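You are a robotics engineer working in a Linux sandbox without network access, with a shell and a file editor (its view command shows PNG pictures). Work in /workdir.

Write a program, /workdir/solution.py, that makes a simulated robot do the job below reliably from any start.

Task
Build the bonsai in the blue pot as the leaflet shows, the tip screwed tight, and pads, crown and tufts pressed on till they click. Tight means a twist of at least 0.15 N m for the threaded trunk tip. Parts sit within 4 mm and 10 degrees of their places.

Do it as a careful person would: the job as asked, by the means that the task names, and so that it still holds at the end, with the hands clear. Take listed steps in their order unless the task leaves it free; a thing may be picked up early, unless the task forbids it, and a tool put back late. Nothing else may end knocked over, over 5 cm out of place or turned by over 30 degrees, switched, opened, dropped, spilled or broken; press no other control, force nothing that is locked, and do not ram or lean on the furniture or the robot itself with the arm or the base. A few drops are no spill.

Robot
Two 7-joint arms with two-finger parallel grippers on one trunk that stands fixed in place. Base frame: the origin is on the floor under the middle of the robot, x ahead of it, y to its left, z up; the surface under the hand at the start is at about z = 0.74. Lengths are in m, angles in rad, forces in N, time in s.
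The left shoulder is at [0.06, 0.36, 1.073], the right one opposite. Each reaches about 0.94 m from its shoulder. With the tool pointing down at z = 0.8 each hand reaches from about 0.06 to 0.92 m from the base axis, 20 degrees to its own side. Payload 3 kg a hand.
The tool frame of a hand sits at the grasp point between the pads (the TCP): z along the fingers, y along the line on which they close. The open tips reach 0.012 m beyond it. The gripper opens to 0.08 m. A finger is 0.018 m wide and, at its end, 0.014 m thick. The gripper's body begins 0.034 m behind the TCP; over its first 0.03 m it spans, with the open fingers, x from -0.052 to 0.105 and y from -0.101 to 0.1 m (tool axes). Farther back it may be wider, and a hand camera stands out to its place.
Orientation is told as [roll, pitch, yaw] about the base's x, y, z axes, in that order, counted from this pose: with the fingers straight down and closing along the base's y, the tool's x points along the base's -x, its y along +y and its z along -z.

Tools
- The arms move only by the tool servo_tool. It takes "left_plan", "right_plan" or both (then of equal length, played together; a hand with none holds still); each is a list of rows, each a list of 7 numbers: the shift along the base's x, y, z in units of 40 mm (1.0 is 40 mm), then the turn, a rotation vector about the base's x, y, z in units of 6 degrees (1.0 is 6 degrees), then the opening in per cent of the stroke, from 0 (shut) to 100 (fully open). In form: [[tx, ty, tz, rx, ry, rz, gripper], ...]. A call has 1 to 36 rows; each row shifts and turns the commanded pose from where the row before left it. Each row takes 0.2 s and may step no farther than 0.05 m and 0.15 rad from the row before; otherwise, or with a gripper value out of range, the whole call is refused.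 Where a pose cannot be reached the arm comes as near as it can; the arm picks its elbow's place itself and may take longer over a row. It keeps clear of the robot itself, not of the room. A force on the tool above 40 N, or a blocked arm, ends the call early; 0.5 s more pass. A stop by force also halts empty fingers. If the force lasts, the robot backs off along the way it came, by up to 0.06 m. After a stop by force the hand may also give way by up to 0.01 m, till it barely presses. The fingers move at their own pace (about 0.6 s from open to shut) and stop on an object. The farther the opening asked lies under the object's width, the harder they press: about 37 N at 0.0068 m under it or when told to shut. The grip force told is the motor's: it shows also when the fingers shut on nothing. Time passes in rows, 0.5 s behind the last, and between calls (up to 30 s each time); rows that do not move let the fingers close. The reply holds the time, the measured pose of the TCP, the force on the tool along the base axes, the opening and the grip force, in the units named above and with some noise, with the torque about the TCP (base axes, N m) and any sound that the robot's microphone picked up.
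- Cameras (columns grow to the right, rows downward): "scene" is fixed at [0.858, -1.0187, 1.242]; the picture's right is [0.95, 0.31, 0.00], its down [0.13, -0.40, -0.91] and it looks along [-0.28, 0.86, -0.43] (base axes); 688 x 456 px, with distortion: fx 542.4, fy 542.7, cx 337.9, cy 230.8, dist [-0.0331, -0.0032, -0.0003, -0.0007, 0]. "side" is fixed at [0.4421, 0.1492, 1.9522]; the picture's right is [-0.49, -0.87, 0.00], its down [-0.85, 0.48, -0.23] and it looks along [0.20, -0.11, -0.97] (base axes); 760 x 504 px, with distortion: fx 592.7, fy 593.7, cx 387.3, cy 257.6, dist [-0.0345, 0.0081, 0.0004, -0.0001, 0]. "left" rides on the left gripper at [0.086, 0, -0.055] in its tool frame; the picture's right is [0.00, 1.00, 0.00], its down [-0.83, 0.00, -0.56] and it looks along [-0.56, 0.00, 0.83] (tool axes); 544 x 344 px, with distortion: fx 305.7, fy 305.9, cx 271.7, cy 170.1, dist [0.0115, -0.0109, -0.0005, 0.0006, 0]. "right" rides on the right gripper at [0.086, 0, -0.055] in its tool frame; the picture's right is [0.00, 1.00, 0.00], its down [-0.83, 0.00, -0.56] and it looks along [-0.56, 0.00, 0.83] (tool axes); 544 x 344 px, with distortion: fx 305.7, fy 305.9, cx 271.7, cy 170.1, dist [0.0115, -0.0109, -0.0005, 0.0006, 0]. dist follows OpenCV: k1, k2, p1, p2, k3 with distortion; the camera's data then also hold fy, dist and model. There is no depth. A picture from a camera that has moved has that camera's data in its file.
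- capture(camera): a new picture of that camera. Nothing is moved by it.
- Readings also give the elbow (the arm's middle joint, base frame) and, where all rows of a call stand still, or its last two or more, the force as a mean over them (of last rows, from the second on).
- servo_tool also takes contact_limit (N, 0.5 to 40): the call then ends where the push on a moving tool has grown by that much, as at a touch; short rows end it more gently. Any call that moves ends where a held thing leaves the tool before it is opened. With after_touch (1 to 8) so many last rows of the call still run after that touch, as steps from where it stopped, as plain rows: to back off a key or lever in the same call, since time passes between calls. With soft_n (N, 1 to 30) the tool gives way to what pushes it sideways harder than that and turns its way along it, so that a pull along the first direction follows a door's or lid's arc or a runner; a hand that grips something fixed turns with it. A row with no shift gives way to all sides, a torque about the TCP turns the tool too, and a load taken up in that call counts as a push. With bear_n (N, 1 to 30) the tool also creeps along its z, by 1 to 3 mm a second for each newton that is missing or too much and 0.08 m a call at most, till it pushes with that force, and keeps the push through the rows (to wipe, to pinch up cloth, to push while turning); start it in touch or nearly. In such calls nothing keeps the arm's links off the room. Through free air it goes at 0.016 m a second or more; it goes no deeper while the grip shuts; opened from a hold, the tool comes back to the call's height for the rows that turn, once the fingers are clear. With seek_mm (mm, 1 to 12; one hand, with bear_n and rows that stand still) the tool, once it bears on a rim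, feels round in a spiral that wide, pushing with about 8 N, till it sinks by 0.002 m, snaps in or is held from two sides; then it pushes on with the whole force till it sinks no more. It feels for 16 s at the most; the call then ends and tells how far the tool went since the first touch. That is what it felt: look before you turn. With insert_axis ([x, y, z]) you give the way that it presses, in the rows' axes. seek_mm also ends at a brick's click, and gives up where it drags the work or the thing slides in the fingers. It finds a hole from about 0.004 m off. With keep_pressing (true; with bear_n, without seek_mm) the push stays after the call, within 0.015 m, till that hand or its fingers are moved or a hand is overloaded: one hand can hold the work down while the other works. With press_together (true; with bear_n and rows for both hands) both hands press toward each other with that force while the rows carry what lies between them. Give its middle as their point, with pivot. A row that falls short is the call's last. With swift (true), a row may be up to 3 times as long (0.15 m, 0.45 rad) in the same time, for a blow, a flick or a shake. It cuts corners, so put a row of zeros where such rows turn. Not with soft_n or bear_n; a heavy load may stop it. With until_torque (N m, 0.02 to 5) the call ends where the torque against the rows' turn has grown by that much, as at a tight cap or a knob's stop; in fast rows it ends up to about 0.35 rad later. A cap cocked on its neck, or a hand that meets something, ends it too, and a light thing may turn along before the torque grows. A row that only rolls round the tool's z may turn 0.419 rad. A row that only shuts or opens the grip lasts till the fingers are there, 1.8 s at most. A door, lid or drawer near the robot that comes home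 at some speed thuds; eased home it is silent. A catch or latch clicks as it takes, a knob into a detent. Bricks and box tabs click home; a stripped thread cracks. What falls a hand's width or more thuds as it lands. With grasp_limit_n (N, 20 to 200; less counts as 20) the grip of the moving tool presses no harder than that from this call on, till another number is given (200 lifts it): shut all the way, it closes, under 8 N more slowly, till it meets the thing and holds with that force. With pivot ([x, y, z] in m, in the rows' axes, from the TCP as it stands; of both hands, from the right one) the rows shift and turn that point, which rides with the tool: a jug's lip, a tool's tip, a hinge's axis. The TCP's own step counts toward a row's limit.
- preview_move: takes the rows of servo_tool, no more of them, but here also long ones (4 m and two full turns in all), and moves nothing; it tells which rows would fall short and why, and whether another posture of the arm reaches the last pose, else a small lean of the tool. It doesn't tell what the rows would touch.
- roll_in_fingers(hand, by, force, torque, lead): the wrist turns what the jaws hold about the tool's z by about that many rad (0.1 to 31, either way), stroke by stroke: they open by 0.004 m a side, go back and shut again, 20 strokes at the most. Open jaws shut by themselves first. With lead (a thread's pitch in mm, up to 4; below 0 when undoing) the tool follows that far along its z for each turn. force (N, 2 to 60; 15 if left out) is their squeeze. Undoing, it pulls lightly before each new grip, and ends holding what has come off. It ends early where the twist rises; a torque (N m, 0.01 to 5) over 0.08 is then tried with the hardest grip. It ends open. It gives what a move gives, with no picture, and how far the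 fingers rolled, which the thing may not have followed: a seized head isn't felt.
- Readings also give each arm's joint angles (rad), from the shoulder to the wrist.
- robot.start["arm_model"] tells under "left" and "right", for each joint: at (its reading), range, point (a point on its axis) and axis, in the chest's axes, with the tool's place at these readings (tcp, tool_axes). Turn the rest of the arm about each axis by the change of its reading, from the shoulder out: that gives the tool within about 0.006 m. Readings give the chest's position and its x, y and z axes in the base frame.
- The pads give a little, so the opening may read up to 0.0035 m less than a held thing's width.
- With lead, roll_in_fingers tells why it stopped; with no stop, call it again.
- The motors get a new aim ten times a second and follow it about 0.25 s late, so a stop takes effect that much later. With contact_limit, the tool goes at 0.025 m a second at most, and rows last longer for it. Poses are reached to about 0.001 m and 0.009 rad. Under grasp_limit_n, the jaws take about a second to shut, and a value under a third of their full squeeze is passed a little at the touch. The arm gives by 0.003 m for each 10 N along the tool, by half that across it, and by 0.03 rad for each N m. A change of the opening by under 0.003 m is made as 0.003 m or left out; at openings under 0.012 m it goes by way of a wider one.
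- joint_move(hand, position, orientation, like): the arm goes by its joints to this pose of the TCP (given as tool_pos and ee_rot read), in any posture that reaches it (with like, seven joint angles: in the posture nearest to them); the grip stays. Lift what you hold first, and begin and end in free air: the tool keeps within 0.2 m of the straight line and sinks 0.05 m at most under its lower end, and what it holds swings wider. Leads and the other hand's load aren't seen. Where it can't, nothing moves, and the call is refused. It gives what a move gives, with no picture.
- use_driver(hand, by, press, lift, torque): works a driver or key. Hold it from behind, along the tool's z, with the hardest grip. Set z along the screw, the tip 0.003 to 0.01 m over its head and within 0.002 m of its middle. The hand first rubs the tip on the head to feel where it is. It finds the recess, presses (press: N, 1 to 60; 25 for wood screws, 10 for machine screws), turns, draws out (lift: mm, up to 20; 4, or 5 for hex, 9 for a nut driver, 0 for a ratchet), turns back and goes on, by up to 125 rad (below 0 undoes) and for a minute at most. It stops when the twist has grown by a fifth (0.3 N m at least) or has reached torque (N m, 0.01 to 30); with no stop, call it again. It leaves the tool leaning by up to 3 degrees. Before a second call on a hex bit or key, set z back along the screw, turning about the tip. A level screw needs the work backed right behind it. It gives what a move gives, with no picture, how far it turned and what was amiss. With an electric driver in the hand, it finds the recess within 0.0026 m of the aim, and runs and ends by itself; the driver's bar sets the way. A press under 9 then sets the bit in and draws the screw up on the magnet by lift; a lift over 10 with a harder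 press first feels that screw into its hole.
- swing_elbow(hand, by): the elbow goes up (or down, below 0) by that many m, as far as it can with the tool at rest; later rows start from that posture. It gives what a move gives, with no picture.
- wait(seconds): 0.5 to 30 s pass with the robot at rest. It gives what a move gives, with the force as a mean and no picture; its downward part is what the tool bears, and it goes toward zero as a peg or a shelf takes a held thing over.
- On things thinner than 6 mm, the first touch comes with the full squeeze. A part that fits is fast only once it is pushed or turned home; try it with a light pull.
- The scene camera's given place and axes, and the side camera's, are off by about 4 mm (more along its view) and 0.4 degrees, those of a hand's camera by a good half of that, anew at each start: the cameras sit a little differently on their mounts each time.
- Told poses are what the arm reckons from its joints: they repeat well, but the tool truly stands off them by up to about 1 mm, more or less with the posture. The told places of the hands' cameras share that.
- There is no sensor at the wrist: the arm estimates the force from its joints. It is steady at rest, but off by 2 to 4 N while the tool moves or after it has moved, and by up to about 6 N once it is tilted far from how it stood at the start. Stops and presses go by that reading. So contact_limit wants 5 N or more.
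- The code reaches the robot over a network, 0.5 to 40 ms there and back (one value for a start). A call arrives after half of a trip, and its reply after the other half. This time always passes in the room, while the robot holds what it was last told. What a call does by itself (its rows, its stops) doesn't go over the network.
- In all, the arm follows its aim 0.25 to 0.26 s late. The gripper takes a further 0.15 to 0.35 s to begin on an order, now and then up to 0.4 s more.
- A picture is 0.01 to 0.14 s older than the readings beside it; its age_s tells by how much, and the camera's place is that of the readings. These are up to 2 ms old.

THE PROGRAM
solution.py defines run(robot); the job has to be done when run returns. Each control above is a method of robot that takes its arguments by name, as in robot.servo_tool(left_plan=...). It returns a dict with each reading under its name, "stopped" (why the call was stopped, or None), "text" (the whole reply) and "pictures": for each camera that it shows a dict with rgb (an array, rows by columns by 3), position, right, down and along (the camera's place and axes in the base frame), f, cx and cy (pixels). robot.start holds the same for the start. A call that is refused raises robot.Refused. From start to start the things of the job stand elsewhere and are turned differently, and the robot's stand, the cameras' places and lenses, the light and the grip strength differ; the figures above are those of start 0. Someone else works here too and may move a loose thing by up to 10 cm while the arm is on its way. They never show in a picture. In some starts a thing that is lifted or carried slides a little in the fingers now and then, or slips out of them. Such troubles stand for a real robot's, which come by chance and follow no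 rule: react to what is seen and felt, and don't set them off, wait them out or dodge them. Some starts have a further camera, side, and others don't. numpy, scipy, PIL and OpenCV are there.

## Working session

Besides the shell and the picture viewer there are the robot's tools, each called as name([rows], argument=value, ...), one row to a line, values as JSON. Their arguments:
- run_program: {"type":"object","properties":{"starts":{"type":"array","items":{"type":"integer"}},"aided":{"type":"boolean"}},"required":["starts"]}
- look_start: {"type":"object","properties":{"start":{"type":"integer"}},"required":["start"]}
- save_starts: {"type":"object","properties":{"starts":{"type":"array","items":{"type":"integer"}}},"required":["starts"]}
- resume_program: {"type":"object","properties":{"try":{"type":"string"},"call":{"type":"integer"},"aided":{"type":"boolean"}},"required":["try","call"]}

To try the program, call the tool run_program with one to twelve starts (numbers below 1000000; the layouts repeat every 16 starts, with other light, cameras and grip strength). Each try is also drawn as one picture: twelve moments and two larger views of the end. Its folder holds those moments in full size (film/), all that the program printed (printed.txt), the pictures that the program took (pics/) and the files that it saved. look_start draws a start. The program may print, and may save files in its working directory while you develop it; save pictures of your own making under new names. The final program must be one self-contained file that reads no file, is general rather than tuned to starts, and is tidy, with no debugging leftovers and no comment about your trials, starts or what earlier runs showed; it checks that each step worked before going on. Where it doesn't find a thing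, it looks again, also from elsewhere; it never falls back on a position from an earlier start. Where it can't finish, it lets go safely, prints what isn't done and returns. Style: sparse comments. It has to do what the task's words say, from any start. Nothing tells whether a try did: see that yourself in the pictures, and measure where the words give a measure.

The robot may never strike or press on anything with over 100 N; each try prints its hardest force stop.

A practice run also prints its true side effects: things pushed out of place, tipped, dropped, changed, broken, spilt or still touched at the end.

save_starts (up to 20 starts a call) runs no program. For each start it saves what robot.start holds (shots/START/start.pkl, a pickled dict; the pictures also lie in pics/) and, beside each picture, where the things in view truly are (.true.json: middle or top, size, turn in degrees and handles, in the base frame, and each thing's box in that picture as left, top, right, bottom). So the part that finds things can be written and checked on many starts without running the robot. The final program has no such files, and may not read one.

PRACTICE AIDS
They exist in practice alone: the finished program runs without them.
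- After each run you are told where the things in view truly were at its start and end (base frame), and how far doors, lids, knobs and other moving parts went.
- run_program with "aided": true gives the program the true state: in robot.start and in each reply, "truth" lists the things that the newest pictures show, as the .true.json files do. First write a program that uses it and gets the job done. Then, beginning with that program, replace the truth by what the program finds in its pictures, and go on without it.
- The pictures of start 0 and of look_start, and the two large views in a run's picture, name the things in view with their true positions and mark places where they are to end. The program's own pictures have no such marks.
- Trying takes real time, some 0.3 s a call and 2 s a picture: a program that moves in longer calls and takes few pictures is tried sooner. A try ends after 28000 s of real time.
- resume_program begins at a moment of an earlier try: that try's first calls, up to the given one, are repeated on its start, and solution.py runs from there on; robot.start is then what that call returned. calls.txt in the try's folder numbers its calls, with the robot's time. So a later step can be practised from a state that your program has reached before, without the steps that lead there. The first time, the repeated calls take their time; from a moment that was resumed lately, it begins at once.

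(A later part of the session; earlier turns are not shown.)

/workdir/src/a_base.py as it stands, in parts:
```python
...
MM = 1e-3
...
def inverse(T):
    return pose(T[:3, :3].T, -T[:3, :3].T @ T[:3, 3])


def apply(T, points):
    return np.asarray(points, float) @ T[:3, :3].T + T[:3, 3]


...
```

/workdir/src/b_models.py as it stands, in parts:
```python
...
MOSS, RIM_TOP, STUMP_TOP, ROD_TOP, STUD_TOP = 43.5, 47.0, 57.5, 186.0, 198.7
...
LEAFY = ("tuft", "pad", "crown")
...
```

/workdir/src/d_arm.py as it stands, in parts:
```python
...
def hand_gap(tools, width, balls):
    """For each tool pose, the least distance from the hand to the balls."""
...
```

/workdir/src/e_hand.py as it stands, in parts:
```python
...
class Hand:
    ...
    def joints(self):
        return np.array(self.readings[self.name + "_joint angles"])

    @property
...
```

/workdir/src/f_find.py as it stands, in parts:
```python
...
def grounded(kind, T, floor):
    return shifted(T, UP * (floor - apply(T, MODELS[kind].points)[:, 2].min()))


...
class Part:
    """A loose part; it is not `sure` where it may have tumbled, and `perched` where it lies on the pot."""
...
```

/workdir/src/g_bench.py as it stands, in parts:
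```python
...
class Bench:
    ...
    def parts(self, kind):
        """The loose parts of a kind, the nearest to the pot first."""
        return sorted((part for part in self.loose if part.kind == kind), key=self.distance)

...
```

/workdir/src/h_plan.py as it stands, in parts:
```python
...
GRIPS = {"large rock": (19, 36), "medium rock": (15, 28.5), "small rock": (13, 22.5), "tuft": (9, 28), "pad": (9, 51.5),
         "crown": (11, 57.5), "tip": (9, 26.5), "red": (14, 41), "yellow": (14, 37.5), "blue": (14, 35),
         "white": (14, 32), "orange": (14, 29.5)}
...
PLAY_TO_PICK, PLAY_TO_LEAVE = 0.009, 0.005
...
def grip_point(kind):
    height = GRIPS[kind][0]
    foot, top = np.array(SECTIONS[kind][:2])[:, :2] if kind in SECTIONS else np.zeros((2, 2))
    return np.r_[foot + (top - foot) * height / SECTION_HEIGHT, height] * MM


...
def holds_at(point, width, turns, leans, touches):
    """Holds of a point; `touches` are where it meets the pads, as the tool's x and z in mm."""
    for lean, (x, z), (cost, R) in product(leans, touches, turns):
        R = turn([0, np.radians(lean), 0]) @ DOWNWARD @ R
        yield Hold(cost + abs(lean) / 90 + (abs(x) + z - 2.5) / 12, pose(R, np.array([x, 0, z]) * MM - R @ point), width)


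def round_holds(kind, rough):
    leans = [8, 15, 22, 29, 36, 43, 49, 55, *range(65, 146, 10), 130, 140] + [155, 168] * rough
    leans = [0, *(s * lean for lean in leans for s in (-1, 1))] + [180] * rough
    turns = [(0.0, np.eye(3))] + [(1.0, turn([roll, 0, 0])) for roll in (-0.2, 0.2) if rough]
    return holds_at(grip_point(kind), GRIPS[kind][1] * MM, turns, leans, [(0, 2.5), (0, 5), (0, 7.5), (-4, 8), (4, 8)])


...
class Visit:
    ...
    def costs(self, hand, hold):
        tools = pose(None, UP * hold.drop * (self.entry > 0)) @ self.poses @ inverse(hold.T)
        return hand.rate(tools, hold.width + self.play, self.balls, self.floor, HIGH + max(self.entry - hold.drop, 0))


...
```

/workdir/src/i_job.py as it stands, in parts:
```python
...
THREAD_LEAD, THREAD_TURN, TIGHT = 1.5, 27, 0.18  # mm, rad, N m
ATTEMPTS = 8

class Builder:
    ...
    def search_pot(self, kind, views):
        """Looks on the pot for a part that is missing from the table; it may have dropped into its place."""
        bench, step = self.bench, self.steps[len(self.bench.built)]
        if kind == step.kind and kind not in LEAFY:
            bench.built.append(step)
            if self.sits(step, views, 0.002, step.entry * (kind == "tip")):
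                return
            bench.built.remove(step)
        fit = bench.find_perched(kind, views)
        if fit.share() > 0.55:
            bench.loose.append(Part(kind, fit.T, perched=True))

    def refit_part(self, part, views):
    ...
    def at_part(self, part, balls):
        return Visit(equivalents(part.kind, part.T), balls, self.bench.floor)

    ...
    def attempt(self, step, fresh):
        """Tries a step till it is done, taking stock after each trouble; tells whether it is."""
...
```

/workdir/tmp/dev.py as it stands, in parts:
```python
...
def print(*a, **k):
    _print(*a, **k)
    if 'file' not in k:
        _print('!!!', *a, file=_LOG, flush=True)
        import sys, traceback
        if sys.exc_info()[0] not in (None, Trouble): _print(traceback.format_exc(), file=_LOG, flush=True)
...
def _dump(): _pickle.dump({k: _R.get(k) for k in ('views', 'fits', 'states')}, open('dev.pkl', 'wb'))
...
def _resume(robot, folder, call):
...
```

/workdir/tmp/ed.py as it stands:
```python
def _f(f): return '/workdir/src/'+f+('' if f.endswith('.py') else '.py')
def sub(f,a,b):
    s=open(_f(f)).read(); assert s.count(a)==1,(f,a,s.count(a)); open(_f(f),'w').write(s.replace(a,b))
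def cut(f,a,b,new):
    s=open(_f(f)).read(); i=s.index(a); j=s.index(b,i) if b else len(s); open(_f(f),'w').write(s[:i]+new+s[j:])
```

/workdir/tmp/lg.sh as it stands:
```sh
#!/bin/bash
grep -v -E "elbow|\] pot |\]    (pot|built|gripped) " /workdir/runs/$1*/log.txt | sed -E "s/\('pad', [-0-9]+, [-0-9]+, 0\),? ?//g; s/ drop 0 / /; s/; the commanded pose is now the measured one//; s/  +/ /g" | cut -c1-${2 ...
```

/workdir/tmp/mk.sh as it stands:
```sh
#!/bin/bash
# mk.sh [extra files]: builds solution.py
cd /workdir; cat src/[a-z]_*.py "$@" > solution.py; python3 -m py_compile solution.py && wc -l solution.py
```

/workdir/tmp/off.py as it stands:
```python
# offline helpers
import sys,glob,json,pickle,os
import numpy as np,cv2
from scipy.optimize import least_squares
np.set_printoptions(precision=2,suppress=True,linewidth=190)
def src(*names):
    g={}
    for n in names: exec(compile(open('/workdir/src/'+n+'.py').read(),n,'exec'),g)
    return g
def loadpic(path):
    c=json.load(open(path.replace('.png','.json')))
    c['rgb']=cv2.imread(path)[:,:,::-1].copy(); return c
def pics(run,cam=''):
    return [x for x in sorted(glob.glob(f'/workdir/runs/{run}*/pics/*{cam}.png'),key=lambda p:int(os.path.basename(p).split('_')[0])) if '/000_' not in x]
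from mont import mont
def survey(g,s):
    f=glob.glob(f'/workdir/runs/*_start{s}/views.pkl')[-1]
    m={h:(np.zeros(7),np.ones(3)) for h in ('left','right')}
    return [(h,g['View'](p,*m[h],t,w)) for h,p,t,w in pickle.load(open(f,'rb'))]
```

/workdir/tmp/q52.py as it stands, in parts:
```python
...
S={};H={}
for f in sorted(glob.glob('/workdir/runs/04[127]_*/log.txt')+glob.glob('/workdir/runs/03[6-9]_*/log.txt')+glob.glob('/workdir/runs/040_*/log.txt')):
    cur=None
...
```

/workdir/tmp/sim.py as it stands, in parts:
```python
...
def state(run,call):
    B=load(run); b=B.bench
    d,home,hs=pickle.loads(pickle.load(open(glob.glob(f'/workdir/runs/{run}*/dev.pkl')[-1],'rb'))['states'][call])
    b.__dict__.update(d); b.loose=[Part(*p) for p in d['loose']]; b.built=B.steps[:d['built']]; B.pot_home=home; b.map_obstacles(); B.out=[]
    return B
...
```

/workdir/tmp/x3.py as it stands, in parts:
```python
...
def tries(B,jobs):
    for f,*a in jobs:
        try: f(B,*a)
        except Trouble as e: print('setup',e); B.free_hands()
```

```bash
cd /workdir; grep -H "  travel " runs/0{39,41,42,47,50}*/log.txt | sed -E 's/runs\///; s/\/log.txt//' | cut -c1-220 | tail -50; sed -n 335,347p runs/050*/log.txt | cut -c1-250
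```

```text
039_start101:[47|6|c32]     travel right [ 1.   0.1 -0.9]mm [-0.1  0.2 -0.1]deg ik [1.34, 0.32, -0.9, 2.26, -0.32, 0.15, -2.3] real [0.23, 0.22, 0.21, 2.18, -1.02, 0.33, -1.82]
039_start97:[554|125|c299]     travel right [-193.8  216.4 -200.7]mm [1.8 3.3 8.8]deg ik [0.27, 0.12, 0.01, 1.93, -0.0, 1.09, -3.01] real [0.42, 0.31, 0.36, 2.28, -0.08, 0.6, -2.61]
039_start97:[716|149|c398]     travel left [-0.3  0.3 -0.1]mm [-0.  -0.1 -0. ]deg ik [0.71, 0.81, 0.03, 0.9, 0.21, 1.3, -1.1] real [0.28, 0.99, 0.95, 0.9, -0.56, 1.35, -0.84]
039_start97:[1058|177|c536]     travel right [-166.3  -92.4  -91.4]mm [-2.4 -0.7 26.1]deg ik [0.03, 0.32, 0.01, 1.83, 0.26, 1.29, -2.51] real [0.36, 0.07, -0.43, 2.46, 0.07, 0.98, -3.02]
041_start105:[47|6|c33]     travel right [ 1.  -0.1 -0.7]mm [-0.1  0.1  0. ]deg ik [1.68, 0.4, -1.16, 2.35, 0.11, 0.11, -2.59] real [0.3, 0.16, 0.15, 2.26, -1.06, 0.31, -1.74]
042_start100:[197|45|c103]     travel left [ 0.3 -0.8 -0.7]mm [ 0.1 -0.1 -0. ]deg ik [1.37, 0.45, -0.88, 2.25, -0.02, 0.08, -2.48] real [0.69, 0.3, -0.26, 2.17, -0.98, 0.22, -1.77]
042_start103:[72|5|c46]     travel left [ 0.9 -0.7  0.4]mm [-0.  -0.  -0.2]deg ik [1.63, 0.26, -1.03, 2.3, -0.59, 0.25, -1.92] real [0.65, 0.15, -0.04, 2.25, -1.0, 0.4, -1.66]
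042_start109:[149|48|c72]     travel left [ 0.5 -0.4 -0.2]mm [-0.1  0.3 -0.2]deg ik [1.48, 0.45, -0.96, 2.31, 0.08, 0.06, -2.55] real [0.44, 0.26, -0.0, 2.2, -1.12, 0.27, -1.67]
047_start114:[1102|115|c603]     travel right [  12.4 -252.4 -150.2]mm [ -0.1   0.  -39.5]deg ik [0.48, 0.64, 0.0, 1.09, -0.0, 1.41, -1.1] real [0.17, 0.51, -0.04, 1.7, 0.02, 0.94, -0.77]
047_start121:[46|5|c31]     travel right [1.1 0.8 0.1]mm [-0.  -0.1  0.2]deg ik [1.71, 0.41, -1.18, 2.35, 0.18, 0.12, -2.65] real [0.32, 0.15, 0.13, 2.26, -1.05, 0.31, -1.75]
047_start125:[1069|132|c555]     travel right [ 199.2 -407.1 -221.2]mm [   0.2   -0.3 -152.6]deg ik [0.64, 0.45, 0.0, 1.47, -0.0, 1.23, -2.5] real [0.13, 0.92, -0.18, 1.28, 0.17, 0.96, -0.55]
050_start103:[1162|157|c601]     travel right [266.9 125.1  21.2]mm [ -34.3 -100.5  140.6]deg ik [0.19, 0.37, 0.07, 2.36, 0.99, 0.51, -2.21] real [0.24, 0.92, 0.12, 1.43, 1.34, 0.46, 0.87]
050_start103:[1212|164|c631]     travel right [ 0.3  1.2 -0.3]mm [-0.  -0.2 -0. ]deg ik [0.59, 0.8, -0.34, 1.77, 0.13, 0.03, -2.85] real [0.15, 0.77, 0.06, 1.67, -1.01, 0.18, -2.0]
050_start103:[1721|246|c912]     travel left [  27.6  438.1 -223.1]mm [-8.   7.3 74.4]deg ik [0.73, 0.19, -0.02, 1.93, -0.86, 0.95, -1.41] real [0.02, 0.52, -0.06, 1.96, -0.62, 0.95, -0.93]
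050_start103:[2097|266|c1066]     travel left [-0.4  0.5  0.2]mm [-0.  -0.  -0.1]deg ik [0.8, 0.18, 0.01, 2.41, 0.02, 0.69, -3.05] real [-1.54, -0.26, 2.37, 2.4, 0.3, 0.71, -3.26]
050_start103:[2116|267|c1077]     travel left [ 0.4  0.3 -0.1]mm [-0.  -0.1  0.2]deg ik [0.36, 0.34, 0.01, 1.91, 0.17, 0.87, -1.48] real [-2.45, -0.36, 2.8, 1.91, 0.33, 0.89, -1.58]
050_start103:[2141|270|c1091]     travel left [0.3 0.  1. ]mm [-0.3  0.2 -0.2]deg ik [-0.4, -0.84, -0.02, 2.77, -0.02, 1.21, -0.4] real [-2.83, 1.02, 2.53, 2.73, -0.52, 1.37, 0.08]
[2119|267|c1082]    held [240] [0.7 0.3 0.9]mm [-0. -1.  0.]deg share 0.98 n120 last 0.98 n120
[2119|267|c1082]    pot [239, 240] [ 0.1 -0.3  0.2]mm [0.  0.  0.1]deg share 0.75 n1276 last 0.79 n572
[2119|267|c1082]    built [239, 240] [-0.1  0.1  0. ]mm [ 0.1 -0.1  0.6]deg share 0.81 n353 last 0.88 n190
[2123|267|c1084]   lowered to 1.2 (asked -2) off [-0.  -0.1  1.2]mm [-0.1  0.1  0.2]deg F [-0.6, 1.5, 0.0] w 0.0485
[2123|267|c1085]     left stopped: None | heard snap F [-9.3, 4.4, 20.8] w 0.0485 z 0.8427 []
[2125|267|c1085]   pressed 19 seek 0 off [-0.1  0.1 -0.1]mm [-0.3  0.   0.2]deg F [-9.3, 4.4, 20.8] w 0.0485
[2129|267|c1087] == 12 pad on the red section
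[2129|270|c1087] plan pad right cost 0.76 lean -0 w 52 at [0. 0. 5.] drop 0 from [ 410.  -137.5  754.3] z[0.0, 0.0, -1.0] h-150.0 to [578.2 127.8 839.8] z[0.0, 0.0, -1.0] h-40.0
[2141|270|c1091]     elbow 3 left [-2.49, 1.28, 2.33, 2.7, -0.76, 1.6, 0.33] [-2.83, 1.02, 2.53, 2.73, -0.52, 1.37, 0.08]
[2141|270|c1091]     travel left [0.3 0.  1. ]mm [-0.3  0.2 -0.2]deg ik [-0.4, -0.84, -0.02, 2.77, -0.02, 1.21, -0.4] real [-2.83, 1.02, 2.53, 2.73, -0.52, 1.37, 0.08]
[2145|270|c1093]    part [241] [1.5 0.2 0. ]mm [ 0. -0. -0.]deg share 1.00 n102 last 1.00 n102
[2146|270|c1095]    part [241, 242] [-0.1 -0.2 -0. ]mm [ 0. -0. -0.]deg share 0.99 n241 last 0.98 n139
[2155|270|c1101]   took pad w 0.0485 grip 24.8
```

```bash
cd /workdir/tmp; python3 - <<'EOF'
from ed import *
sub('e_hand','''        return np.array(self.readings[self.name + "_joint angles"])
''','''        """The joints' readings; a shoulder that has flipped over is told as its twin that stands the same."""
        q = np.array(self.readings[self.name + "_joint angles"])
        if abs(q[0]) + abs(q[2]) > np.pi:
            q[:3] = q[0] - np.pi * np.sign(q[0]), -q[1], q[2] - np.pi * np.sign(q[2])
        return q
''')
EOF
cat > x2.py <<'EOF'
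def run(robot):
    B=_resume(robot,'042_start103',56); b=B.bench; P=lambda k,i=0: b.parts(k)[i]
    try:
        tries(B,[(perch,P('pad'),(-65,30,44)),(perch,P('medium rock'),(-5,-35,48)),(perch,P('tuft'),(45,35,44)),(perch,P('orange'),(65,-25,46))])
        for s in B.steps[:6]:
            if not B.attempt(s,s is not B.steps[0]): break
    finally: _dump()
EOF
cd ..; bash tmp/mk.sh tmp/dev.py tmp/x3.py tmp/x2.py
```

```text
2594 solution.py
```

resume_program(try="042_start103", call=56)

```text
start 103: the program ran to its end; ended at 1884 s after 906 calls; force stops 0; side effects: none; picture: runs/052_start103/film.png
truly, at the start (base frame, m): glazed pot middle [0.591, 0.015, 0.839], turned -89.0 degrees; large rock middle [0.396, 0.103, 0.76], turned -67.0 degrees; medium rock middle [0.449, 0.036, 0.755], turned -103.0 degrees; small rock middle [0.444, -0.059, 0.753], turned -47.0 degrees; thickest trunk section middle [0.446, 0.329, 0.768], turned -176.0 degrees; thick trunk section middle [0.419, 0.521, 0.759], turned 131.0 degrees; medium trunk section middle [0.415, 0.209, 0.767], turned -94.0 degrees; thin trunk section middle [0.678, 0.39, 0.759], turned 104.0 degrees; thinnest trunk section middle [0.539, 0.241, 0.768], turned 7.0 degrees; blossom tuft middle [0.385, -0.054, 0.75], turned -159.0 degrees; blossom tuft middle [0.754, 0.062, 0.75], turned 133.0 degrees; foliage pad middle [0.382, 0.023, 0.75], turned -76.0 degrees; foliage pad middle [0.411, -0.137, 0.75], turned -92.0 degrees; foliage pad middle [0.585, -0.2, 0.75], turned 57.0 degrees; foliage pad middle [0.748, -0.184, 0.75], turned 63.0 degrees; foliage pad middle [0.395, -0.392, 0.75], turned -96.0 degrees
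truly, at the end (base frame, m): glazed pot middle [0.59, 0.015, 0.839], turned -89.0 degrees; large rock middle [0.557, -0.052, 0.797], turned 37.0 degrees; medium rock middle [0.62, -0.058, 0.792], turned -24.0 degrees; small rock middle [0.553, 0.085, 0.79], turned -110.0 degrees; thickest trunk section middle [0.608, 0.068, 0.817], turned -89.0 degrees; thick trunk section middle [0.419, 0.521, 0.759], turned 131.0 degrees; medium trunk section middle [0.414, 0.208, 0.767], turned -101.0 degrees; thin trunk section middle [0.678, 0.39, 0.759], turned 104.0 degrees; thinnest trunk section middle [0.528, 0.244, 0.768], turned 9.0 degrees; blossom tuft middle [0.551, -0.01, 0.796], turned 171.0 degrees; blossom tuft middle [0.55, 0.05, 0.796], turned -174.0 degrees; foliage pad middle [0.621, 0.082, 0.794], turned 97.0 degrees; foliage pad middle [0.411, -0.137, 0.75], turned -92.0 degrees; foliage pad middle [0.585, -0.2, 0.75], turned 57.0 degrees; foliage pad middle [0.748, -0.184, 0.75], turned 63.0 degrees; foliage pad middle [0.395, -0.392, 0.75], turned -96.0 degrees
setup the orange slipped out
medium rock: the medium rock slipped out
medium rock: the medium rock slipped out
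medium rock: the medium rock slipped out
red section: the red slipped out
```

```bash
cd /workdir/tmp; bash lg.sh 052 220 | grep -v -E ">> (shift_pot \[0. 0. 0|make_room)" | cut -c1-210 | head -150
```

```text
[86|1|c56] plan pad left cost 0.30 lean -0 w 52 at [0. 0. 5.] from [382.5 22.5 754.3] z[0.0, 0.0, -1.0] h50.0 to [619.9 80.6 808.3] z[0.0, 0.0, -1.0] h-140.0
[92|1|c58] part [1] [ 0.2 1.8 -0. ]mm [-0. 0. 0.]deg share 1.00 n102 last 1.00 n102
[95|1|c61] part [1, 2] [ 0.4 -0.2 -0.1]mm [ 0. 0. -0.]deg share 1.00 n240 last 0.99 n138
[102|1|c66] took pad w 0.0488 grip 24.6
[119|5|c70] perched pad [619.9 80.6 794.3] z[0.0, 0.0, 1.0] h40.0
[119|6|c70] plan medium rock left cost 0.15 lean -8 w 28 at [0. 0. 2.5] from [447.1 36.3 757.8] z[0.14, -0.03, -0.99] h-13.3 to [555.8 19.1 815.8] z[0.11, 0.09, -0.99] h40.0
[129|6|c73] part [3] [-1. 0.8 -0. ]mm [-0. 0. -0.]deg share 0.69 n55 last 0.69 n55
[130|6|c75] part [3, 4] [ 0.2 0.3 -0. ]mm [-0. 0. -0.]deg share 0.53 n137 last 0.41 n82
[138|6|c81] took medium rock w 0.026 grip 25.4
[147|7|c85] perched medium rock [556.1 19.3 798.3] z[0.0, 0.0, 1.0] h-140.0
[147|7|c85] plan tuft left cost 0.64 lean -8 w 28 at [0. 0. 7.5] from [753.2 63.3 756.8] z[-0.09, -0.11, -0.99] h-130.0 to [628. -29.8 810.8] z[-0.12, 0.07, -0.99] h150.0
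[157|7|c89] part [5] [ 1.9 -0.8 0. ]mm [-0. 0. -0.]deg share 1.00 n54 last 1.00 n54
[159|7|c92] part [5, 6] [-0.4 -0.1 0. ]mm [0. 0. 0.]deg share 0.98 n131 last 0.96 n77
[167|8|c98] took tuft w 0.026 grip 25.1
[177|8|c102] perched tuft [627.1 -29.3 794.3] z[0.0, 0.0, 1.0] h-30.0
[177|9|c102] plan orange left cost 0.42 lean -0 w 30 at [0. 0. 2.5] from [517.8 240.4 765.9] z[0.01, 0.02, -1.0] h-173.0 to [567.1 -49.2 812.8] z[0.0, 0.0, -1.0] h110.0
[183|9|c105] part [7] [ 0.2 -0.4 0. ]mm [-0.9 0.1 -0.2]deg share 0.93 n218 last 0.93 n218
[184|9|c107] part [7, 8] [-0.8 0.2 1. ]mm [-0. 0.4 -0. ]deg share 0.91 n506 last 0.93 n292
[194|9|c115] took orange w 0.0271 grip 25.0
[194|10|c116] left stopped: stopped in row 5 (left hand): the held thing left the tool | heard None F [-0.9, 0.9, 0.7] w 0.0 z 0.9469 []
[196|10|c116] travel left [-50.2 290.6 133.9]mm [-0.1 -0.1 76.8]deg ik [0.67, 0.67, 0.01, 1.8, -0.0, 0.68, -0.54] real [0.5, -0.04, -0.25, 2.47, -0.01, 0.7, 0.38]
!!! setup the orange slipped out
[285|26|c167] perched medium rock [21, 22, 23, 24, 25, 26, 27, 28] [559.7 20.8 785.2] z[-0.02, 0.04, 1.0] h-2.7 0.91 n308
[285|28|c167] perched tuft [21, 22, 23, 24, 25, 26, 27, 28] [624.8 -31.9 784.9] z[-0.0, -0.01, 1.0] h2.0 0.97 n311
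[285|31|c167] perched pad [21, 22, 23, 24, 25, 26, 27, 28] [621. 82.5 782.3] z[0.01, 0.01, 1.0] h1.9 0.78 n549
[285|31|c167] loose 20 [('crown', 393, -248, 0), ('tuft', 388, -55, 0), ('red', 401, 329, 1), ('yellow', 452, 491, 8), ('blue', 384, 210, 3), ('white', 674, 412, 2), ('orange', 508, 243, 1), ('tip', 717, 111, 1
[285|41|c167] >> move_aside ('medium rock', array([559.7, 20.8]))
[285|48|c167] plan medium rock right cost 0.81 lean -29 w 28 at [0. 0. 7.5] from [556.4 23.8 806.6] z[0.4, -0.34, -0.85] h-38.6 to [ 553.1 -288.2 761.9] z[-0.42, -0.24, -0.87] h-150.0
[328|48|c175] part [29] [ 0.3 -0.6 2. ]mm [-0.7 0.6 0.2]deg share 0.94 n50 last 0.94 n50
[331|48|c179] part [29, 30] [ 0.2 -1. 1.7]mm [-1.2 1.2 -0.3]deg share 0.95 n124 last 0.99 n74
[340|48|c187] took medium rock w 0.0269 grip 24.9
[465|63|c250] inspect medium rock [ 552.5 -289.7 740.3] z[0.0, 0.0, 1.0] h0.0 True True 53
[465|65|c250] perched tuft [43, 44, 45, 46, 47, 48, 49, 50] [624.6 -31.9 785.6] z[0.0, -0.01, 1.0] h1.6 0.95 n311
[465|68|c250] perched pad [43, 44, 45, 46, 47, 48, 49, 50] [621.5 82.6 782.8] z[0.01, -0.0, 1.0] h4.0 0.75 n548
[465|68|c250] loose 20 [('crown', 393, -248, 0), ('tuft', 388, -55, 0), ('red', 401, 329, 1), ('yellow', 452, 490, 9), ('blue', 384, 210, 3), ('white', 674, 412, 2), ('orange', 508, 243, 1), ('tip', 717, 111, 1
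[465|68|c250] >> move_aside ('tuft', array([624.6, -31.9]))
[465|70|c250] plan tuft right cost 0.54 lean -0 w 28 at [0. 0. 7.5] from [624.7 -32. 802.1] z[-0.0, 0.01, -1.0] h145.4 to [ 670. -232.5 756.8] z[0.0, 0.0, -1.0] h180.0
[479|70|c255] part [54] [-0.7 0.2 0.4]mm [ 0. -0.1 0.2]deg share 1.00 n57 last 1.00 n57
[480|70|c257] part [54, 55] [-0.4 0.3 0.7]mm [-0.1 -0.5 -0. ]deg share 0.99 n137 last 0.99 n79
[488|70|c263] took tuft w 0.026 grip 24.7
[622|83|c333] inspect tuft [ 672.5 -233.3 740.3] z[0.0, 0.0, 1.0] h0.0 True True 78
[622|86|c333] perched pad [68, 69, 70, 71, 72, 73, 74, 75] [621.3 82.8 781.8] z[-0.0, 0.01, 1.0] h1.9 0.75 n548
[622|86|c333] loose 20 [('crown', 393, -245, 0), ('tuft', 673, -233, 0), ('tuft', 388, -55, 0), ('red', 401, 329, 0), ('yellow', 452, 490, 9), ('blue', 384, 210, 3), ('white', 674, 412, 2), ('orange', 508, 243,
[622|86|c333] >> move_aside ('pad', array([621.3, 82.8]))
[622|124|c333] >> move_aside ('tip', array([716.7, 111.6]))
[622|130|c333] plan tip left cost 2.03 lean 100 w 31 at [3.5 0.2 4.4] from [720.1 123.3 758.1] z[-0.13, -0.06, -0.99] h-123.8 to [377.8 4.6 758. ] z[-0.15, -0.17, -0.97] h-149.1
[663|130|c338] part [79] [1.6 0. 0.1]mm [3.4 0.3 3.1]deg share 0.90 n81 last 0.90 n81
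[666|130|c342] part [79, 80] [ 0.2 -0.5 -2.3]mm [5.3 1.6 0.9]deg share 0.90 n191 last 0.88 n111
[666|130|c342] REPLAN tip w 0.0398 grip 0.2
[666|131|c342] >> move_aside ('tip', array([718.6, 111.1]))
[666|136|c342] plan tip left cost 2.08 lean 98 w 29 at [3.8 0.5 7.5] from [721.7 122.9 760.5] z[-0.17, 0.07, -0.98] h-110.2 to [378.2 5.8 760.9] z[-0.12, -0.21, -0.97] h-139.2
[673|136|c344] part [81] [-0.5 -0.3 -1.4]mm [ 1. -0.1 0.6]deg share 0.92 n84 last 0.92 n84
[676|136|c348] part [81, 82] [ 0.4 -0.8 1.3]mm [ 1.6 -0.2 0.3]deg share 0.86 n197 last 0.87 n112
[684|136|c354] took tip w 0.0274 grip 25.1
[786|151|c411] perched pad [95, 96, 97, 98, 99, 100, 101, 102] [621.3 82.9 781.7] z[0.0, -0.0, 1.0] h2.5 0.76 n548
[786|151|c411] loose 20 [('crown', 393, -248, 0), ('tuft', 673, -233, 0), ('tuft', 385, -55, 0), ('red', 401, 329, 1), ('yellow', 452, 491, 8), ('blue', 384, 210, 3), ('white', 675, 412, 2), ('orange', 508, 243
[786|151|c411] >> move_aside ('pad', array([621.3, 82.9]))
[786|181|c411] == 0 large rock
[786|190|c411] plan large rock left cost 0.63 lean -8 w 36 at [0. 0. 7.5] from [396. 102. 766.6] z[-0.07, 0.12, -0.99] h118.0 to [559.4 -50.9 804.3] z[-0.11, -0.09, -0.99] h-140.0
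[821|190|c413] part [103] [ 0.6 -1.6 0. ]mm [-0. -0. 0.]deg share 0.58 n67 last 0.58 n67
[822|191|c415] part [103, 104] [ 0. -0.1 -0.1]mm [-0. -0. -0.]deg share 0.63 n166 last 0.67 n99
[832|191|c422] took large rock w 0.0334 grip 25.3
[836|191|c424] held [105] [ 2.3 -1.3 -0.8]mm [-0.1 0.7 -0. ]deg share 0.98 n86 last 0.98 n86
[839|191|c428] held [106] [ 3. -1.3 -1. ]mm [-0.2 0.8 -0. ]deg share 0.98 n84 last 0.98 n84
[843|191|c431] lowered to 0.1 (asked -2) off [ 0.1 -0.4 0.1]mm [-0.1 -0.1 0. ]deg F [-0.4, 1.2, 3.9] w 0.0334
[846|191|c433] >> confirm 
[846|191|c434] == 1 medium rock
[846|199|c434] plan medium rock right cost 0.78 lean -0 w 28 at [0. 0. 7.5] from [ 552.1 -289.2 762.8] z[0.0, 0.0, -1.0] h98.4 to [620.1 -58.1 800.3] z[0.0, 0.0, -1.0] h-90.0
[866|199|c440] part [108] [0.2 0.5 0. ]mm [0. 0. 0.]deg share 0.79 n58 last 0.79 n58
[869|199|c444] part [108, 109] [-0.2 -0.2 0.2]mm [0. 0. 0.]deg share 0.79 n141 last 0.80 n83
[876|199|c452] right stopped: stopped in row 6 (right hand): the held thing left the tool | heard None F [-0.6, 0.1, 0.0] w 0.0 z 0.8032 []
!!! medium rock: the medium rock slipped out
[1001|213|c517] inspect medium rock [ 569.2 -308.6 756.3] z[0.93, 0.31, -0.17] h-157.6 False True 132
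[1001|216|c517] perched pad [122, 123, 124, 125, 126, 127, 128, 129] [621.2 82.6 782.4] z[0.01, 0.01, 1.0] h1.8 0.79 n548
[1001|216|c517] loose 19 [('crown', 395, -248, 0), ('tuft', 673, -233, 0), ('tuft', 388, -55, 0), ('red', 401, 329, 0), ('yellow', 452, 491, 8), ('blue', 384, 210, 3), ('white', 674, 412, 2), ('orange', 508, 24
[1001|219|c517] >> move_aside ('medium rock', array([ 569.2, -308.6]))
[1001|228|c517] plan medium rock right cost 1.43 lean 49 w 28 at [-4. 0. 8.] from [ 586.9 -303.5 761.9] z[-0.76, -0.18, -0.63] h-156.3 to [831.4 -67.1 762.1] z[0.49, 0.28, -0.82] h-150.0
[1022|228|c519] part [133] [ 0.4 0.6 -1.3]mm [ 0. 0.1 -0.1]deg share 0.90 n60 last 0.90 n60
[1025|228|c523] part [133, 134] [0.8 0.2 1. ]mm [-0.4 1.1 -2.2]deg share 0.89 n146 last 0.98 n86
[1031|228|c529] right stopped: stopped in row 6 (right hand): the held thing left the tool | heard None F [0.5, 1.2, -0.6] w 0.0 z 0.8018 []
!!! medium rock: the medium rock slipped out
[1150|241|c593] inspect medium rock [ 575.9 -290.9 757.9] z[0.95, -0.07, -0.31] h176.4 False True 157
[1150|244|c593] perched pad [147, 148, 149, 150, 151, 152, 153, 154] [621.1 82.8 781.6] z[0.01, 0.01, 1.0] h2.2 0.77 n547
[1150|244|c593] loose 19 [('crown', 393, -248, 0), ('tuft', 673, -233, 0), ('tuft', 385, -55, 0), ('red', 401, 329, 0), ('yellow', 452, 490, 8), ('blue', 384, 210, 3), ('white', 675, 412, 2), ('orange', 507, 24
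[1150|247|c593] >> move_aside ('medium rock', array([ 575.9, -290.9]))
[1150|267|c593] plan medium rock right cost 1.12 lean 55 w 28 at [0. 0. 7.5] from [ 596.1 -292.4 757.8] z[-0.8, 0.06, -0.6] h175.8 to [838.3 -63.1 766. ] z[0.38, 0.22, -0.9] h-150.0
[1180|267|c595] part [158] [-0.2 -0.2 0. ]mm [-0. 0.2 0.1]deg share 0.75 n61 last 0.75 n61
[1182|267|c597] part [158, 159] [0.3 0.1 1.5]mm [-0.1 0.5 -1.4]deg share 0.84 n149 last 0.94 n88
[1189|267|c604] right stopped: stopped in row 5 (right hand): the held thing left the tool | heard None F [1.0, 0.2, -2.1] w 0.0 z 0.7989 []
!!! medium rock: the medium rock slipped out
[1307|280|c668] inspect medium rock [ 582.4 -281.9 757. ] z[0.96, -0.09, -0.28] h-178.8 False True 182
[1307|283|c668] perched pad [172, 173, 174, 175, 176, 177, 178, 179] [621.1 82.7 782. ] z[0.0, 0.0, 1.0] h0.6 0.78 n548
[1307|283|c668] loose 19 [('crown', 393, -248, 0), ('tuft', 673, -233, 0), ('tuft', 388, -55, 0), ('red', 401, 329, 1), ('yellow', 452, 490, 9), ('blue', 384, 210, 3), ('white', 675, 412, 2), ('orange', 508, 24
[1307|287|c668] >> move_aside ('medium rock', array([ 582.4, -281.9]))
[1307|305|c668] plan medium rock right cost 1.10 lean -75 w 28 at [0. 0. 5.] from [ 599.3 -283.5 757.1] z[-0.52, 0.05, -0.86] h-5.3 to [836.8 -49.4 762.7] z[0.36, 0.63, -0.69] h60.0
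[1345|305|c674] part [183] [1.3 1.4 1.6]mm [-0.3 -0.2 -5.4]deg share 0.78 n77 last 0.78 n77
[1346|305|c676] part [183, 184] [0.9 0.5 0.4]mm [-0.1 0.8 -3.2]deg share 0.89 n175 last 0.96 n99
[1353|305|c681] took medium rock w 0.0255 grip 24.8
[1490|319|c751] inspect medium rock [838.9 -49. 740.3] z[0.0, 0.0, 1.0] h0.0 True True 207
[1490|323|c751] perched pad [197, 198, 199, 200, 201, 202, 203, 204] [621.4 82.9 782.1] z[0.02, 0.01, 1.0] h3.4 0.76 n548
[1490|323|c751] loose 19 [('crown', 393, -248, 0), ('tuft', 673, -233, 0), ('tuft', 388, -55, 0), ('red', 401, 328, 0), ('yellow', 452, 490, 8), ('blue', 384, 210, 3), ('white', 674, 412, 2), ('orange', 508, 24
[1490|323|c751] >> move_aside ('pad', array([621.4, 82.9]))
[1490|359|c751] >> move_aside ('pad', array([621.4, 82.9]))
[1490|391|c751] == 1 medium rock
[1490|395|c751] plan medium rock right cost 1.47 lean 22 w 28 at [0. 0. 7.5] from [836.5 -50.4 762.3] z[0.32, 0.19, -0.93] h-150.0 to [620.3 -61.3 799.8] z[0.07, 0.37, -0.93] h-100.0
[1525|396|c753] part [208] [-0.8 -1.7 -0. ]mm [0. 0. 0.]deg share 0.70 n74 last 0.70 n74
[1527|396|c755] part [208, 209] [1.3 2.6 0.5]mm [-0. 0. -0.]deg share 0.71 n168 last 0.84 n95
[1535|396|c762] took medium rock w 0.0253 grip 25.0
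[1538|396|c764] held [210] [ 2.2 -0.2 -1.6]mm [-0. -0.6 0. ]deg share 0.97 n75 last 0.97 n75
[1540|396|c766] held [211] [ 2.2 -0.2 -1.7]mm [-0. 0. 0.]deg share 1.00 n74 last 1.00 n74
[1546|396|c772] lowered to 3.9 (asked -2) off [0.5 0.9 3.9]mm [ 0.2 -0.2 0. ]deg F [-2.1, -0.8, 0.3] w 0.0253
[1547|396|c774] held [212] [ 1.1 -0.2 -1.8]mm [-0. 0.3 0. ]deg share 0.97 n73 last 0.97 n73
[1550|396|c777] lowered to 4.7 (asked -2) off [ 1.8 -0.6 4.7]mm [-0.2 0.1 0. ]deg F [-2.3, -0.6, 0.8] w 0.0253
[1552|396|c779] held [213] [ 0.8 -0.1 -1.4]mm [-0. 0.5 0. ]deg share 0.99 n73 last 0.99 n73
[1555|396|c781] lowered to 0.1 (asked -2) off [0.5 2.5 0.1]mm [ 0.4 0.1 -0.2]deg F [-2.8, 0.9, 5.4] w 0.0253
[1558|396|c783] >> confirm 
[1558|396|c784] == 2 small rock
[1558|411|c784] plan small rock left cost 1.30 lean -0 w 22 at [0. 0. 7.5] from [443.8 -58.2 760.9] z[0.0, -0.0, -1.0] h-169.8 to [553.2 86.6 798.3] z[0.0, 0.0, -1.0] h130.0
[1586|411|c790] part [215] [-1.3 0.7 0. ]mm [-0. 0. -0.]deg share 0.65 n46 last 0.65 n46
[1587|411|c792] part [215, 216] [ 1.1 -0.5 0.2]mm [ 0. 0. -0.]deg share 0.56 n112 last 0.62 n66
[1596|411|c799] took small rock w 0.0214 grip 24.8
[1601|412|c804] held [217] [ 1.7 0.4 -0.5]mm [0.1 0.3 0. ]deg share 0.98 n54 last 0.98 n54
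[1603|412|c806] held [218] [ 1.9 0.7 -0.4]mm [0. 0.5 0. ]deg share 0.98 n56 last 0.98 n56
[1607|412|c809] lowered to -0.5 (asked -2) off [ 0.3 -0.1 -0.5]mm [ 0.1 -0.1 -0.2]deg F [-0.8, 0.1, 1.4] w 0.0212
[1610|412|c811] >> confirm 
[1610|412|c812] == 3 tuft
[1610|415|c812] plan tuft left cost 0.91 lean -0 w 28 at [0. 0. 7.5] from [387.5 -55. 756.8] z[0.0, 0.0, -1.0] h90.0 to [551.1 -9.2 803.1] z[0.0, 0.0, -1.0] h60.0
[1619|416|c816] part [220] [-2.5 1.3 -0. ]mm [-0. -0. -0.]deg share 1.00 n57 last 1.00 n57
[1621|416|c818] part [220, 221] [ 0.1 0.1 -0.1]mm [ 0. -0. -0.]deg share 1.00 n135 last 1.00 n78
[1629|416|c825] took tuft w 0.0258 grip 25.0
[1634|416|c830] held [222] [ 0.6 -0.1 -0.2]mm [-0. -0.2 -0. ]deg share 0.98 n57 last 0.98 n57
[1636|416|c833] held [223] [ 0.6 -0.1 -0. ]mm [-0. -0.1 -0. ]deg share 1.00 n57 last 1.00 n57
[1641|416|c837] lowered to -0.1 (asked -2) off [ 0.3 -0.1 -0.1]mm [-0.2 -0.3 -0.1]deg F [-1.0, 2.0, 4.7] w 0.0258
[1641|416|c838] left stopped: None | heard snap F [-6.5, 6.8, 19.3] w 0.0258 z 0.8024 []
[1643|416|c838] pressed 19 seek 0 off [ 0.1 -0. -1.4]mm [-0.1 -0.4 -0.1]deg F [-6.5, 6.8, 19.3] w 0.0258
[1646|416|c840] == 4 tuft
[1646|418|c840] plan tuft right cost 0.90 lean -0 w 28 at [0. 0. 7.5] from [ 672.5 -232.5 756.8] z[0.0, 0.0, -1.0] h180.0 to [550.4 51.1 803.1] z[0.0, 0.0, -1.0] h-70.0
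[1658|418|c843] part [224] [ 0.2 -0.5 0. ]mm [ 0. 0. -0.]deg share 1.00 n57 last 1.00 n57
[1660|418|c846] part [224, 225] [-0.3 -0.1 0. ]mm [ 0. -0. -0.]deg share 0.98 n135 last 0.96 n78
[1669|418|c853] took tuft w 0.026 grip 24.9
[1679|419|c858] held [226] [1.7 0. 0.1]mm [ 0. -0.2 -0. ]deg share 0.96 n56 last 0.96 n56
[1680|419|c860] held [227] [ 1.4 -0.1 0.5]mm [ 0. -0.1 -0. ]deg share 0.96 n56 last 0.96 n56
[1684|419|c862] lowered to 0.1 (asked -2) off [-0.3 0.2 0.1]mm [ 0. -0. 0.1]deg F [-0.9, 0.8, 1.6] w 0.0255
[1686|419|c863] pressed 19 seek 0 off [-0.2 0.4 -0.2]mm [ 0.2 -0.1 0.1]deg F [-6.7, -1.5, 17.7] w 0.0255
[1686|419|c864] right stopped: None | heard snap F [-8.2, -3.2, 24.0] w 0.0255 z 0.8028 []
[1688|419|c864] pressed 24 seek 0 off [-0.5 0.5 -1.2]mm [ 0. -0. 0.3]deg F [-8.2, -3.2, 24.0] w 0.0255
[1692|419|c866] == 5 red section
[1692|420|c866] plan red left cost 1.99 lean -41 w 41 at [0. 0. 8.] drop 36 from [408. 330. 769.7] z[-0.63, -0.17, -0.76] h-165.5 to [605.8 30.7 817.9] z[0.13, -0.64, -0.75] h-78.8
[1701|420|c869] part [228] [0.4 0.5 1.8]mm [ 0.6 -0.6 -0.7]deg share 0.63 n246 last 0.63 n246
[1702|420|c871] part [228, 229] [ 0.3 0.1 -0.8]mm [ 0. 0.5 -0. ]deg share 0.64 n520 last 0.73 n271
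```

View /workdir/runs/052_start103/film.png

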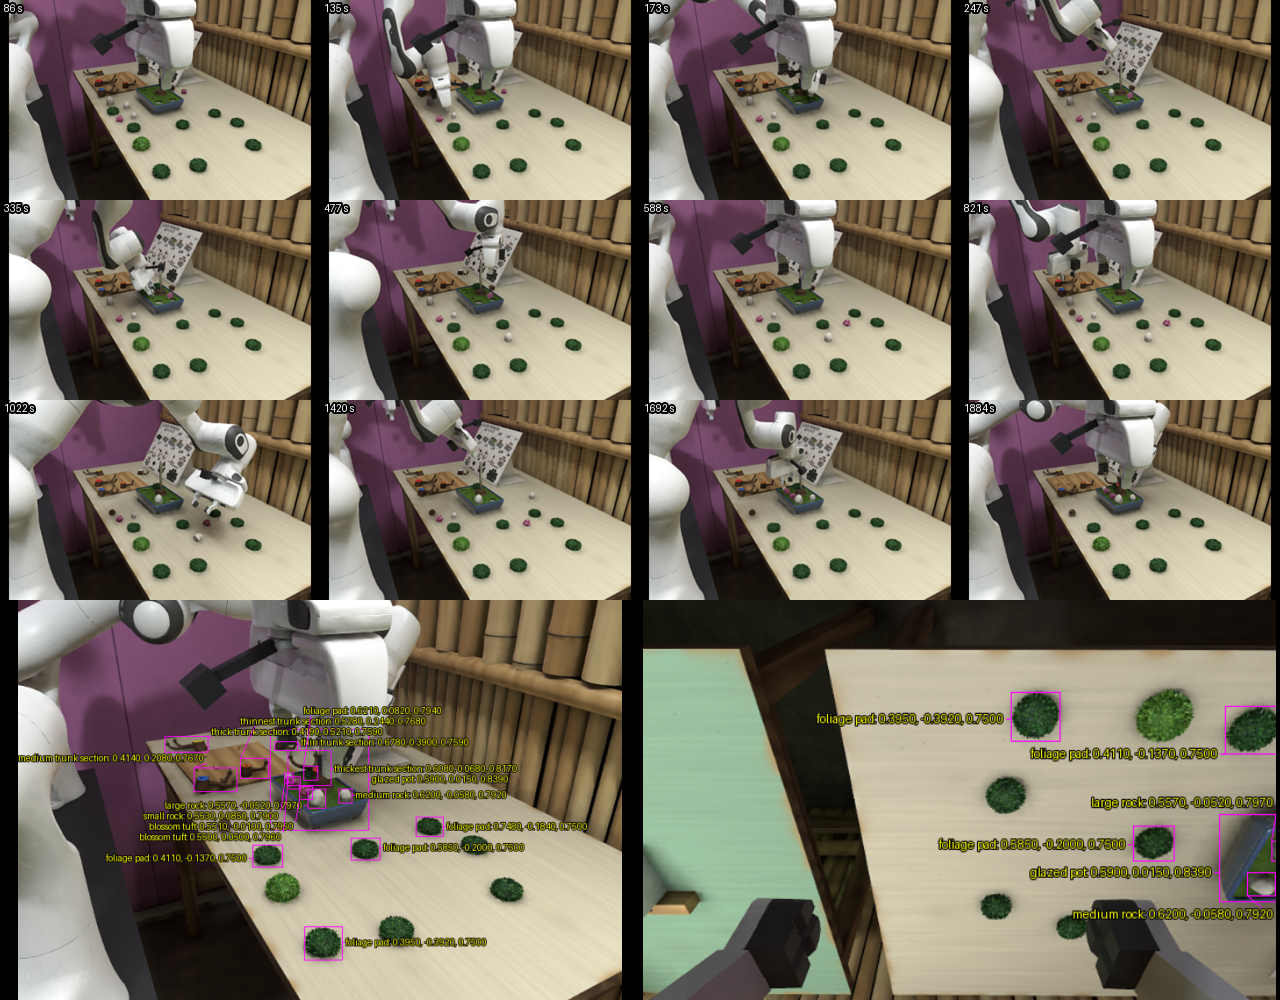

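```bash
cd /workdir/tmp; cat > r5.py <<'EOF'
from sim import *
B=state('052_start103',333); b=B.bench; part=[p for p in b.loose if p.kind=='pad' and p.T[2,3]>.77][0]; part.perched=True
print(apply(inverse(b.pot),part.T[:3,3])*1e3)
balls=b.balls([part]); V=B.at_part(part,balls)
for z in (7.5,9,10.5,12):
  for hold in holds_at(grip_point('pad'),.0515,[(0,np.eye(3))],(0,15,-15),[(0,z)]):
    tools=V.poses@inverse(hold.T); g=hand_gap(tools,hold.width+PLAY_TO_PICK,balls)
    print(z,round(hold.cost,2),(np.sort(g)[::-1][:4]*1e3).round(1),[V.costs(h,hold).min().round(2) for h in B.hands])
EOF
python3 r5.py
```

```text
[-67.07  31.39  41.42]
7.5 0.42 [-1.2 -1.2 -1.3 -1.3] [np.float64(inf), np.float64(inf)]
7.5 0.58 [-2.1 -2.3 -2.4 -2.5] [np.float64(inf), np.float64(inf)]
7.5 0.58 [-2.3 -2.4 -2.5 -2.8] [np.float64(inf), np.float64(inf)]
9 0.54 [0.3 0.2 0.2 0.2] [np.float64(inf), np.float64(inf)]
9 0.71 [-0.9 -1.2 -1.3 -1.4] [np.float64(inf), np.float64(inf)]
9 0.71 [-1.2 -1.3 -1.4 -1.5] [np.float64(inf), np.float64(inf)]
10.5 0.67 [1.8 1.7 1.7 1.7] [np.float64(0.8), np.float64(0.88)]
10.5 0.83 [ 0.2  0.  -0.  -0.1] [np.float64(inf), np.float64(inf)]
10.5 0.83 [ 0.2 -0.  -0.2 -0.6] [np.float64(inf), np.float64(inf)]
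12 0.79 [3.2 3.2 3.1 3.1] [np.float64(0.55), np.float64(0.63)]
12 0.96 [1.6 1.5 1.4 1.1] [np.float64(0.79), np.float64(1.52)]
12 0.96 [1.6 1.5 0.9 0.6] [np.float64(1.49), np.float64(0.89)]
```

```bash
cd /workdir/tmp; python3 - <<'EOF'
from ed import *
sub('h_plan','''    return holds_at(grip_point(kind), GRIPS[kind][1] * MM, turns, leans, [(0, 2.5), (0, 5), (0, 7.5), (-4, 8), (4, 8)])
''','''    touches = [(0, 2.5), (0, 5), (0, 7.5), (-4, 8), (4, 8)] + [(0, 10.5)] * (rough and kind in LEAFY)
    return holds_at(grip_point(kind), GRIPS[kind][1] * MM, turns, leans, touches)
''')
sub('i_job','''            bench.loose.append(Part(kind, fit.T, perched=True))
''','''            T = max(fit.T, grounded(kind, fit.T, bench.floor + MOSS * MM), key=lambda T: T[2, 3])
            bench.loose.append(Part(kind, T, perched=True))
''')
sub('i_job','ATTEMPTS = 8','ATTEMPTS = 10')
EOF
grep -n "==" ../runs/042_start103/log.txt | cut -c1-80
cat > x2.py <<'EOF'
def run(robot):
    B=_resume(robot,'042_start103',429); b=B.bench; P=lambda k,i=0: b.parts(k)[i]
    try:
        tries(B,[(perch,P('pad'),(-8+0,16+48,44+13.5+52+20),.012),(perch,P('crown'),(-8+95,16+5,44+13.5+26+38),.012)])
        n=len(b.built)
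        for s in B.steps[n:]:
            if not B.attempt(s,s is not B.steps[n]): break
    finally: _dump()
EOF
cd ..; bash tmp/mk.sh tmp/dev.py tmp/x3.py tmp/x2.py
```

```text
17:[179|50|c102] == 0 large rock
31:[234|61|c131] == 1 medium rock
44:[283|71|c159] == 2 small rock
57:[330|86|c182] == 3 tuft
70:[376|89|c210] == 4 tuft
82:[408|93|c231] == 5 red section
96:[441|94|c251] == 6 yellow section
110:[481|95|c274] == 7 blue section
124:[516|100|c293] == 8 white section
138:[558|103|c317] == 9 orange section
152:[588|105|c337] == 10 tip
170:[766|109|c381] == 11 pad on the red section
186:[813|113|c405] == 12 pad on the red section
201:[853|116|c429] == 13 pad on the yellow section
216:[891|118|c451] == 14 pad on the yellow section
231:[924|119|c477] == 15 pad on the blue section
246:[957|121|c501] == 16 pad on the blue section
260:[1000|122|c527] == 17 pad on the white section
274:[1038|124|c551] == 18 pad on the orange section
289:[1087|127|c580] == 19 crown on the tip
2597 solution.py
```

resume_program(try="042_start103", call=429)

```text
start 103: the program ran to its end; ended at 2382 s after 985 calls; force stops 0; side effects: pine pad is still touched; picture: runs/053_start103/film.png
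truly, at the start (base frame, m): glazed pot middle [0.591, 0.015, 0.839], turned -89.0 degrees; large rock middle [0.396, 0.103, 0.76], turned -67.0 degrees; medium rock middle [0.449, 0.036, 0.755], turned -103.0 degrees; small rock middle [0.444, -0.059, 0.753], turned -47.0 degrees; thickest trunk section middle [0.446, 0.329, 0.768], turned -176.0 degrees; thick trunk section middle [0.419, 0.521, 0.759], turned 131.0 degrees; medium trunk section middle [0.415, 0.209, 0.767], turned -94.0 degrees; thin trunk section middle [0.678, 0.39, 0.759], turned 104.0 degrees; thinnest trunk section middle [0.539, 0.241, 0.768], turned 7.0 degrees; blossom tuft middle [0.385, -0.054, 0.75], turned -159.0 degrees; blossom tuft middle [0.754, 0.062, 0.75], turned 133.0 degrees; foliage pad middle [0.382, 0.023, 0.75], turned -76.0 degrees; foliage pad middle [0.411, -0.137, 0.75], turned -92.0 degrees; foliage pad middle [0.585, -0.2, 0.75], turned 57.0 degrees; foliage pad middle [0.748, -0.184, 0.75], turned 63.0 degrees; foliage pad middle [0.395, -0.392, 0.75], turned -96.0 degrees
truly, at the end (base frame, m): glazed pot middle [0.588, 0.014, 0.839], turned -90.0 degrees; large rock middle [0.553, -0.051, 0.797], turned 26.0 degrees; medium rock middle [0.616, -0.059, 0.792], turned -12.0 degrees; small rock middle [0.553, 0.086, 0.79], turned -86.0 degrees; thickest trunk section middle [0.607, 0.068, 0.816], turned -89.0 degrees; thick trunk section middle [0.416, 0.52, 0.759], turned 134.0 degrees; medium trunk section middle [0.415, 0.21, 0.767], turned -94.0 degrees; thin trunk section middle [0.678, 0.39, 0.759], turned 104.0 degrees; thinnest trunk section middle [0.539, 0.241, 0.768], turned 7.0 degrees; blossom tuft middle [0.548, 0.05, 0.796], turned -97.0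 degrees; blossom tuft middle [0.548, -0.01, 0.796], turned -38.0 degrees; foliage pad middle [0.584, 0.562, 0.75], turned -77.0 degrees; foliage pad middle [0.657, 0.027, 0.798], turned -113.0 degrees; foliage pad middle [0.685, 0.505, 0.75], turned 60.0 degrees; foliage pad middle [0.583, -0.08, 0.916], turned 141.0 degrees; foliage pad middle [0.395, -0.392, 0.75], turned -96.0 degrees
pad on the yellow section: the pot is not where it was
pad on the yellow section: the pad on the yellow section did not go home
pad on the yellow section: the pad on the yellow section did not go home
pad on the yellow section: the pad on the yellow section did not go home
pad on the yellow section: the pad on the yellow section did not go home
pad on the yellow section: the pad on the yellow section did not go home
pad on the yellow section: the pad on the yellow section did not go home
pad on the yellow section: the pad on the yellow section did not go home
pad on the yellow section: the pad on the yellow section did not go home
pad on the yellow section: the pad on the yellow section did not go home
```

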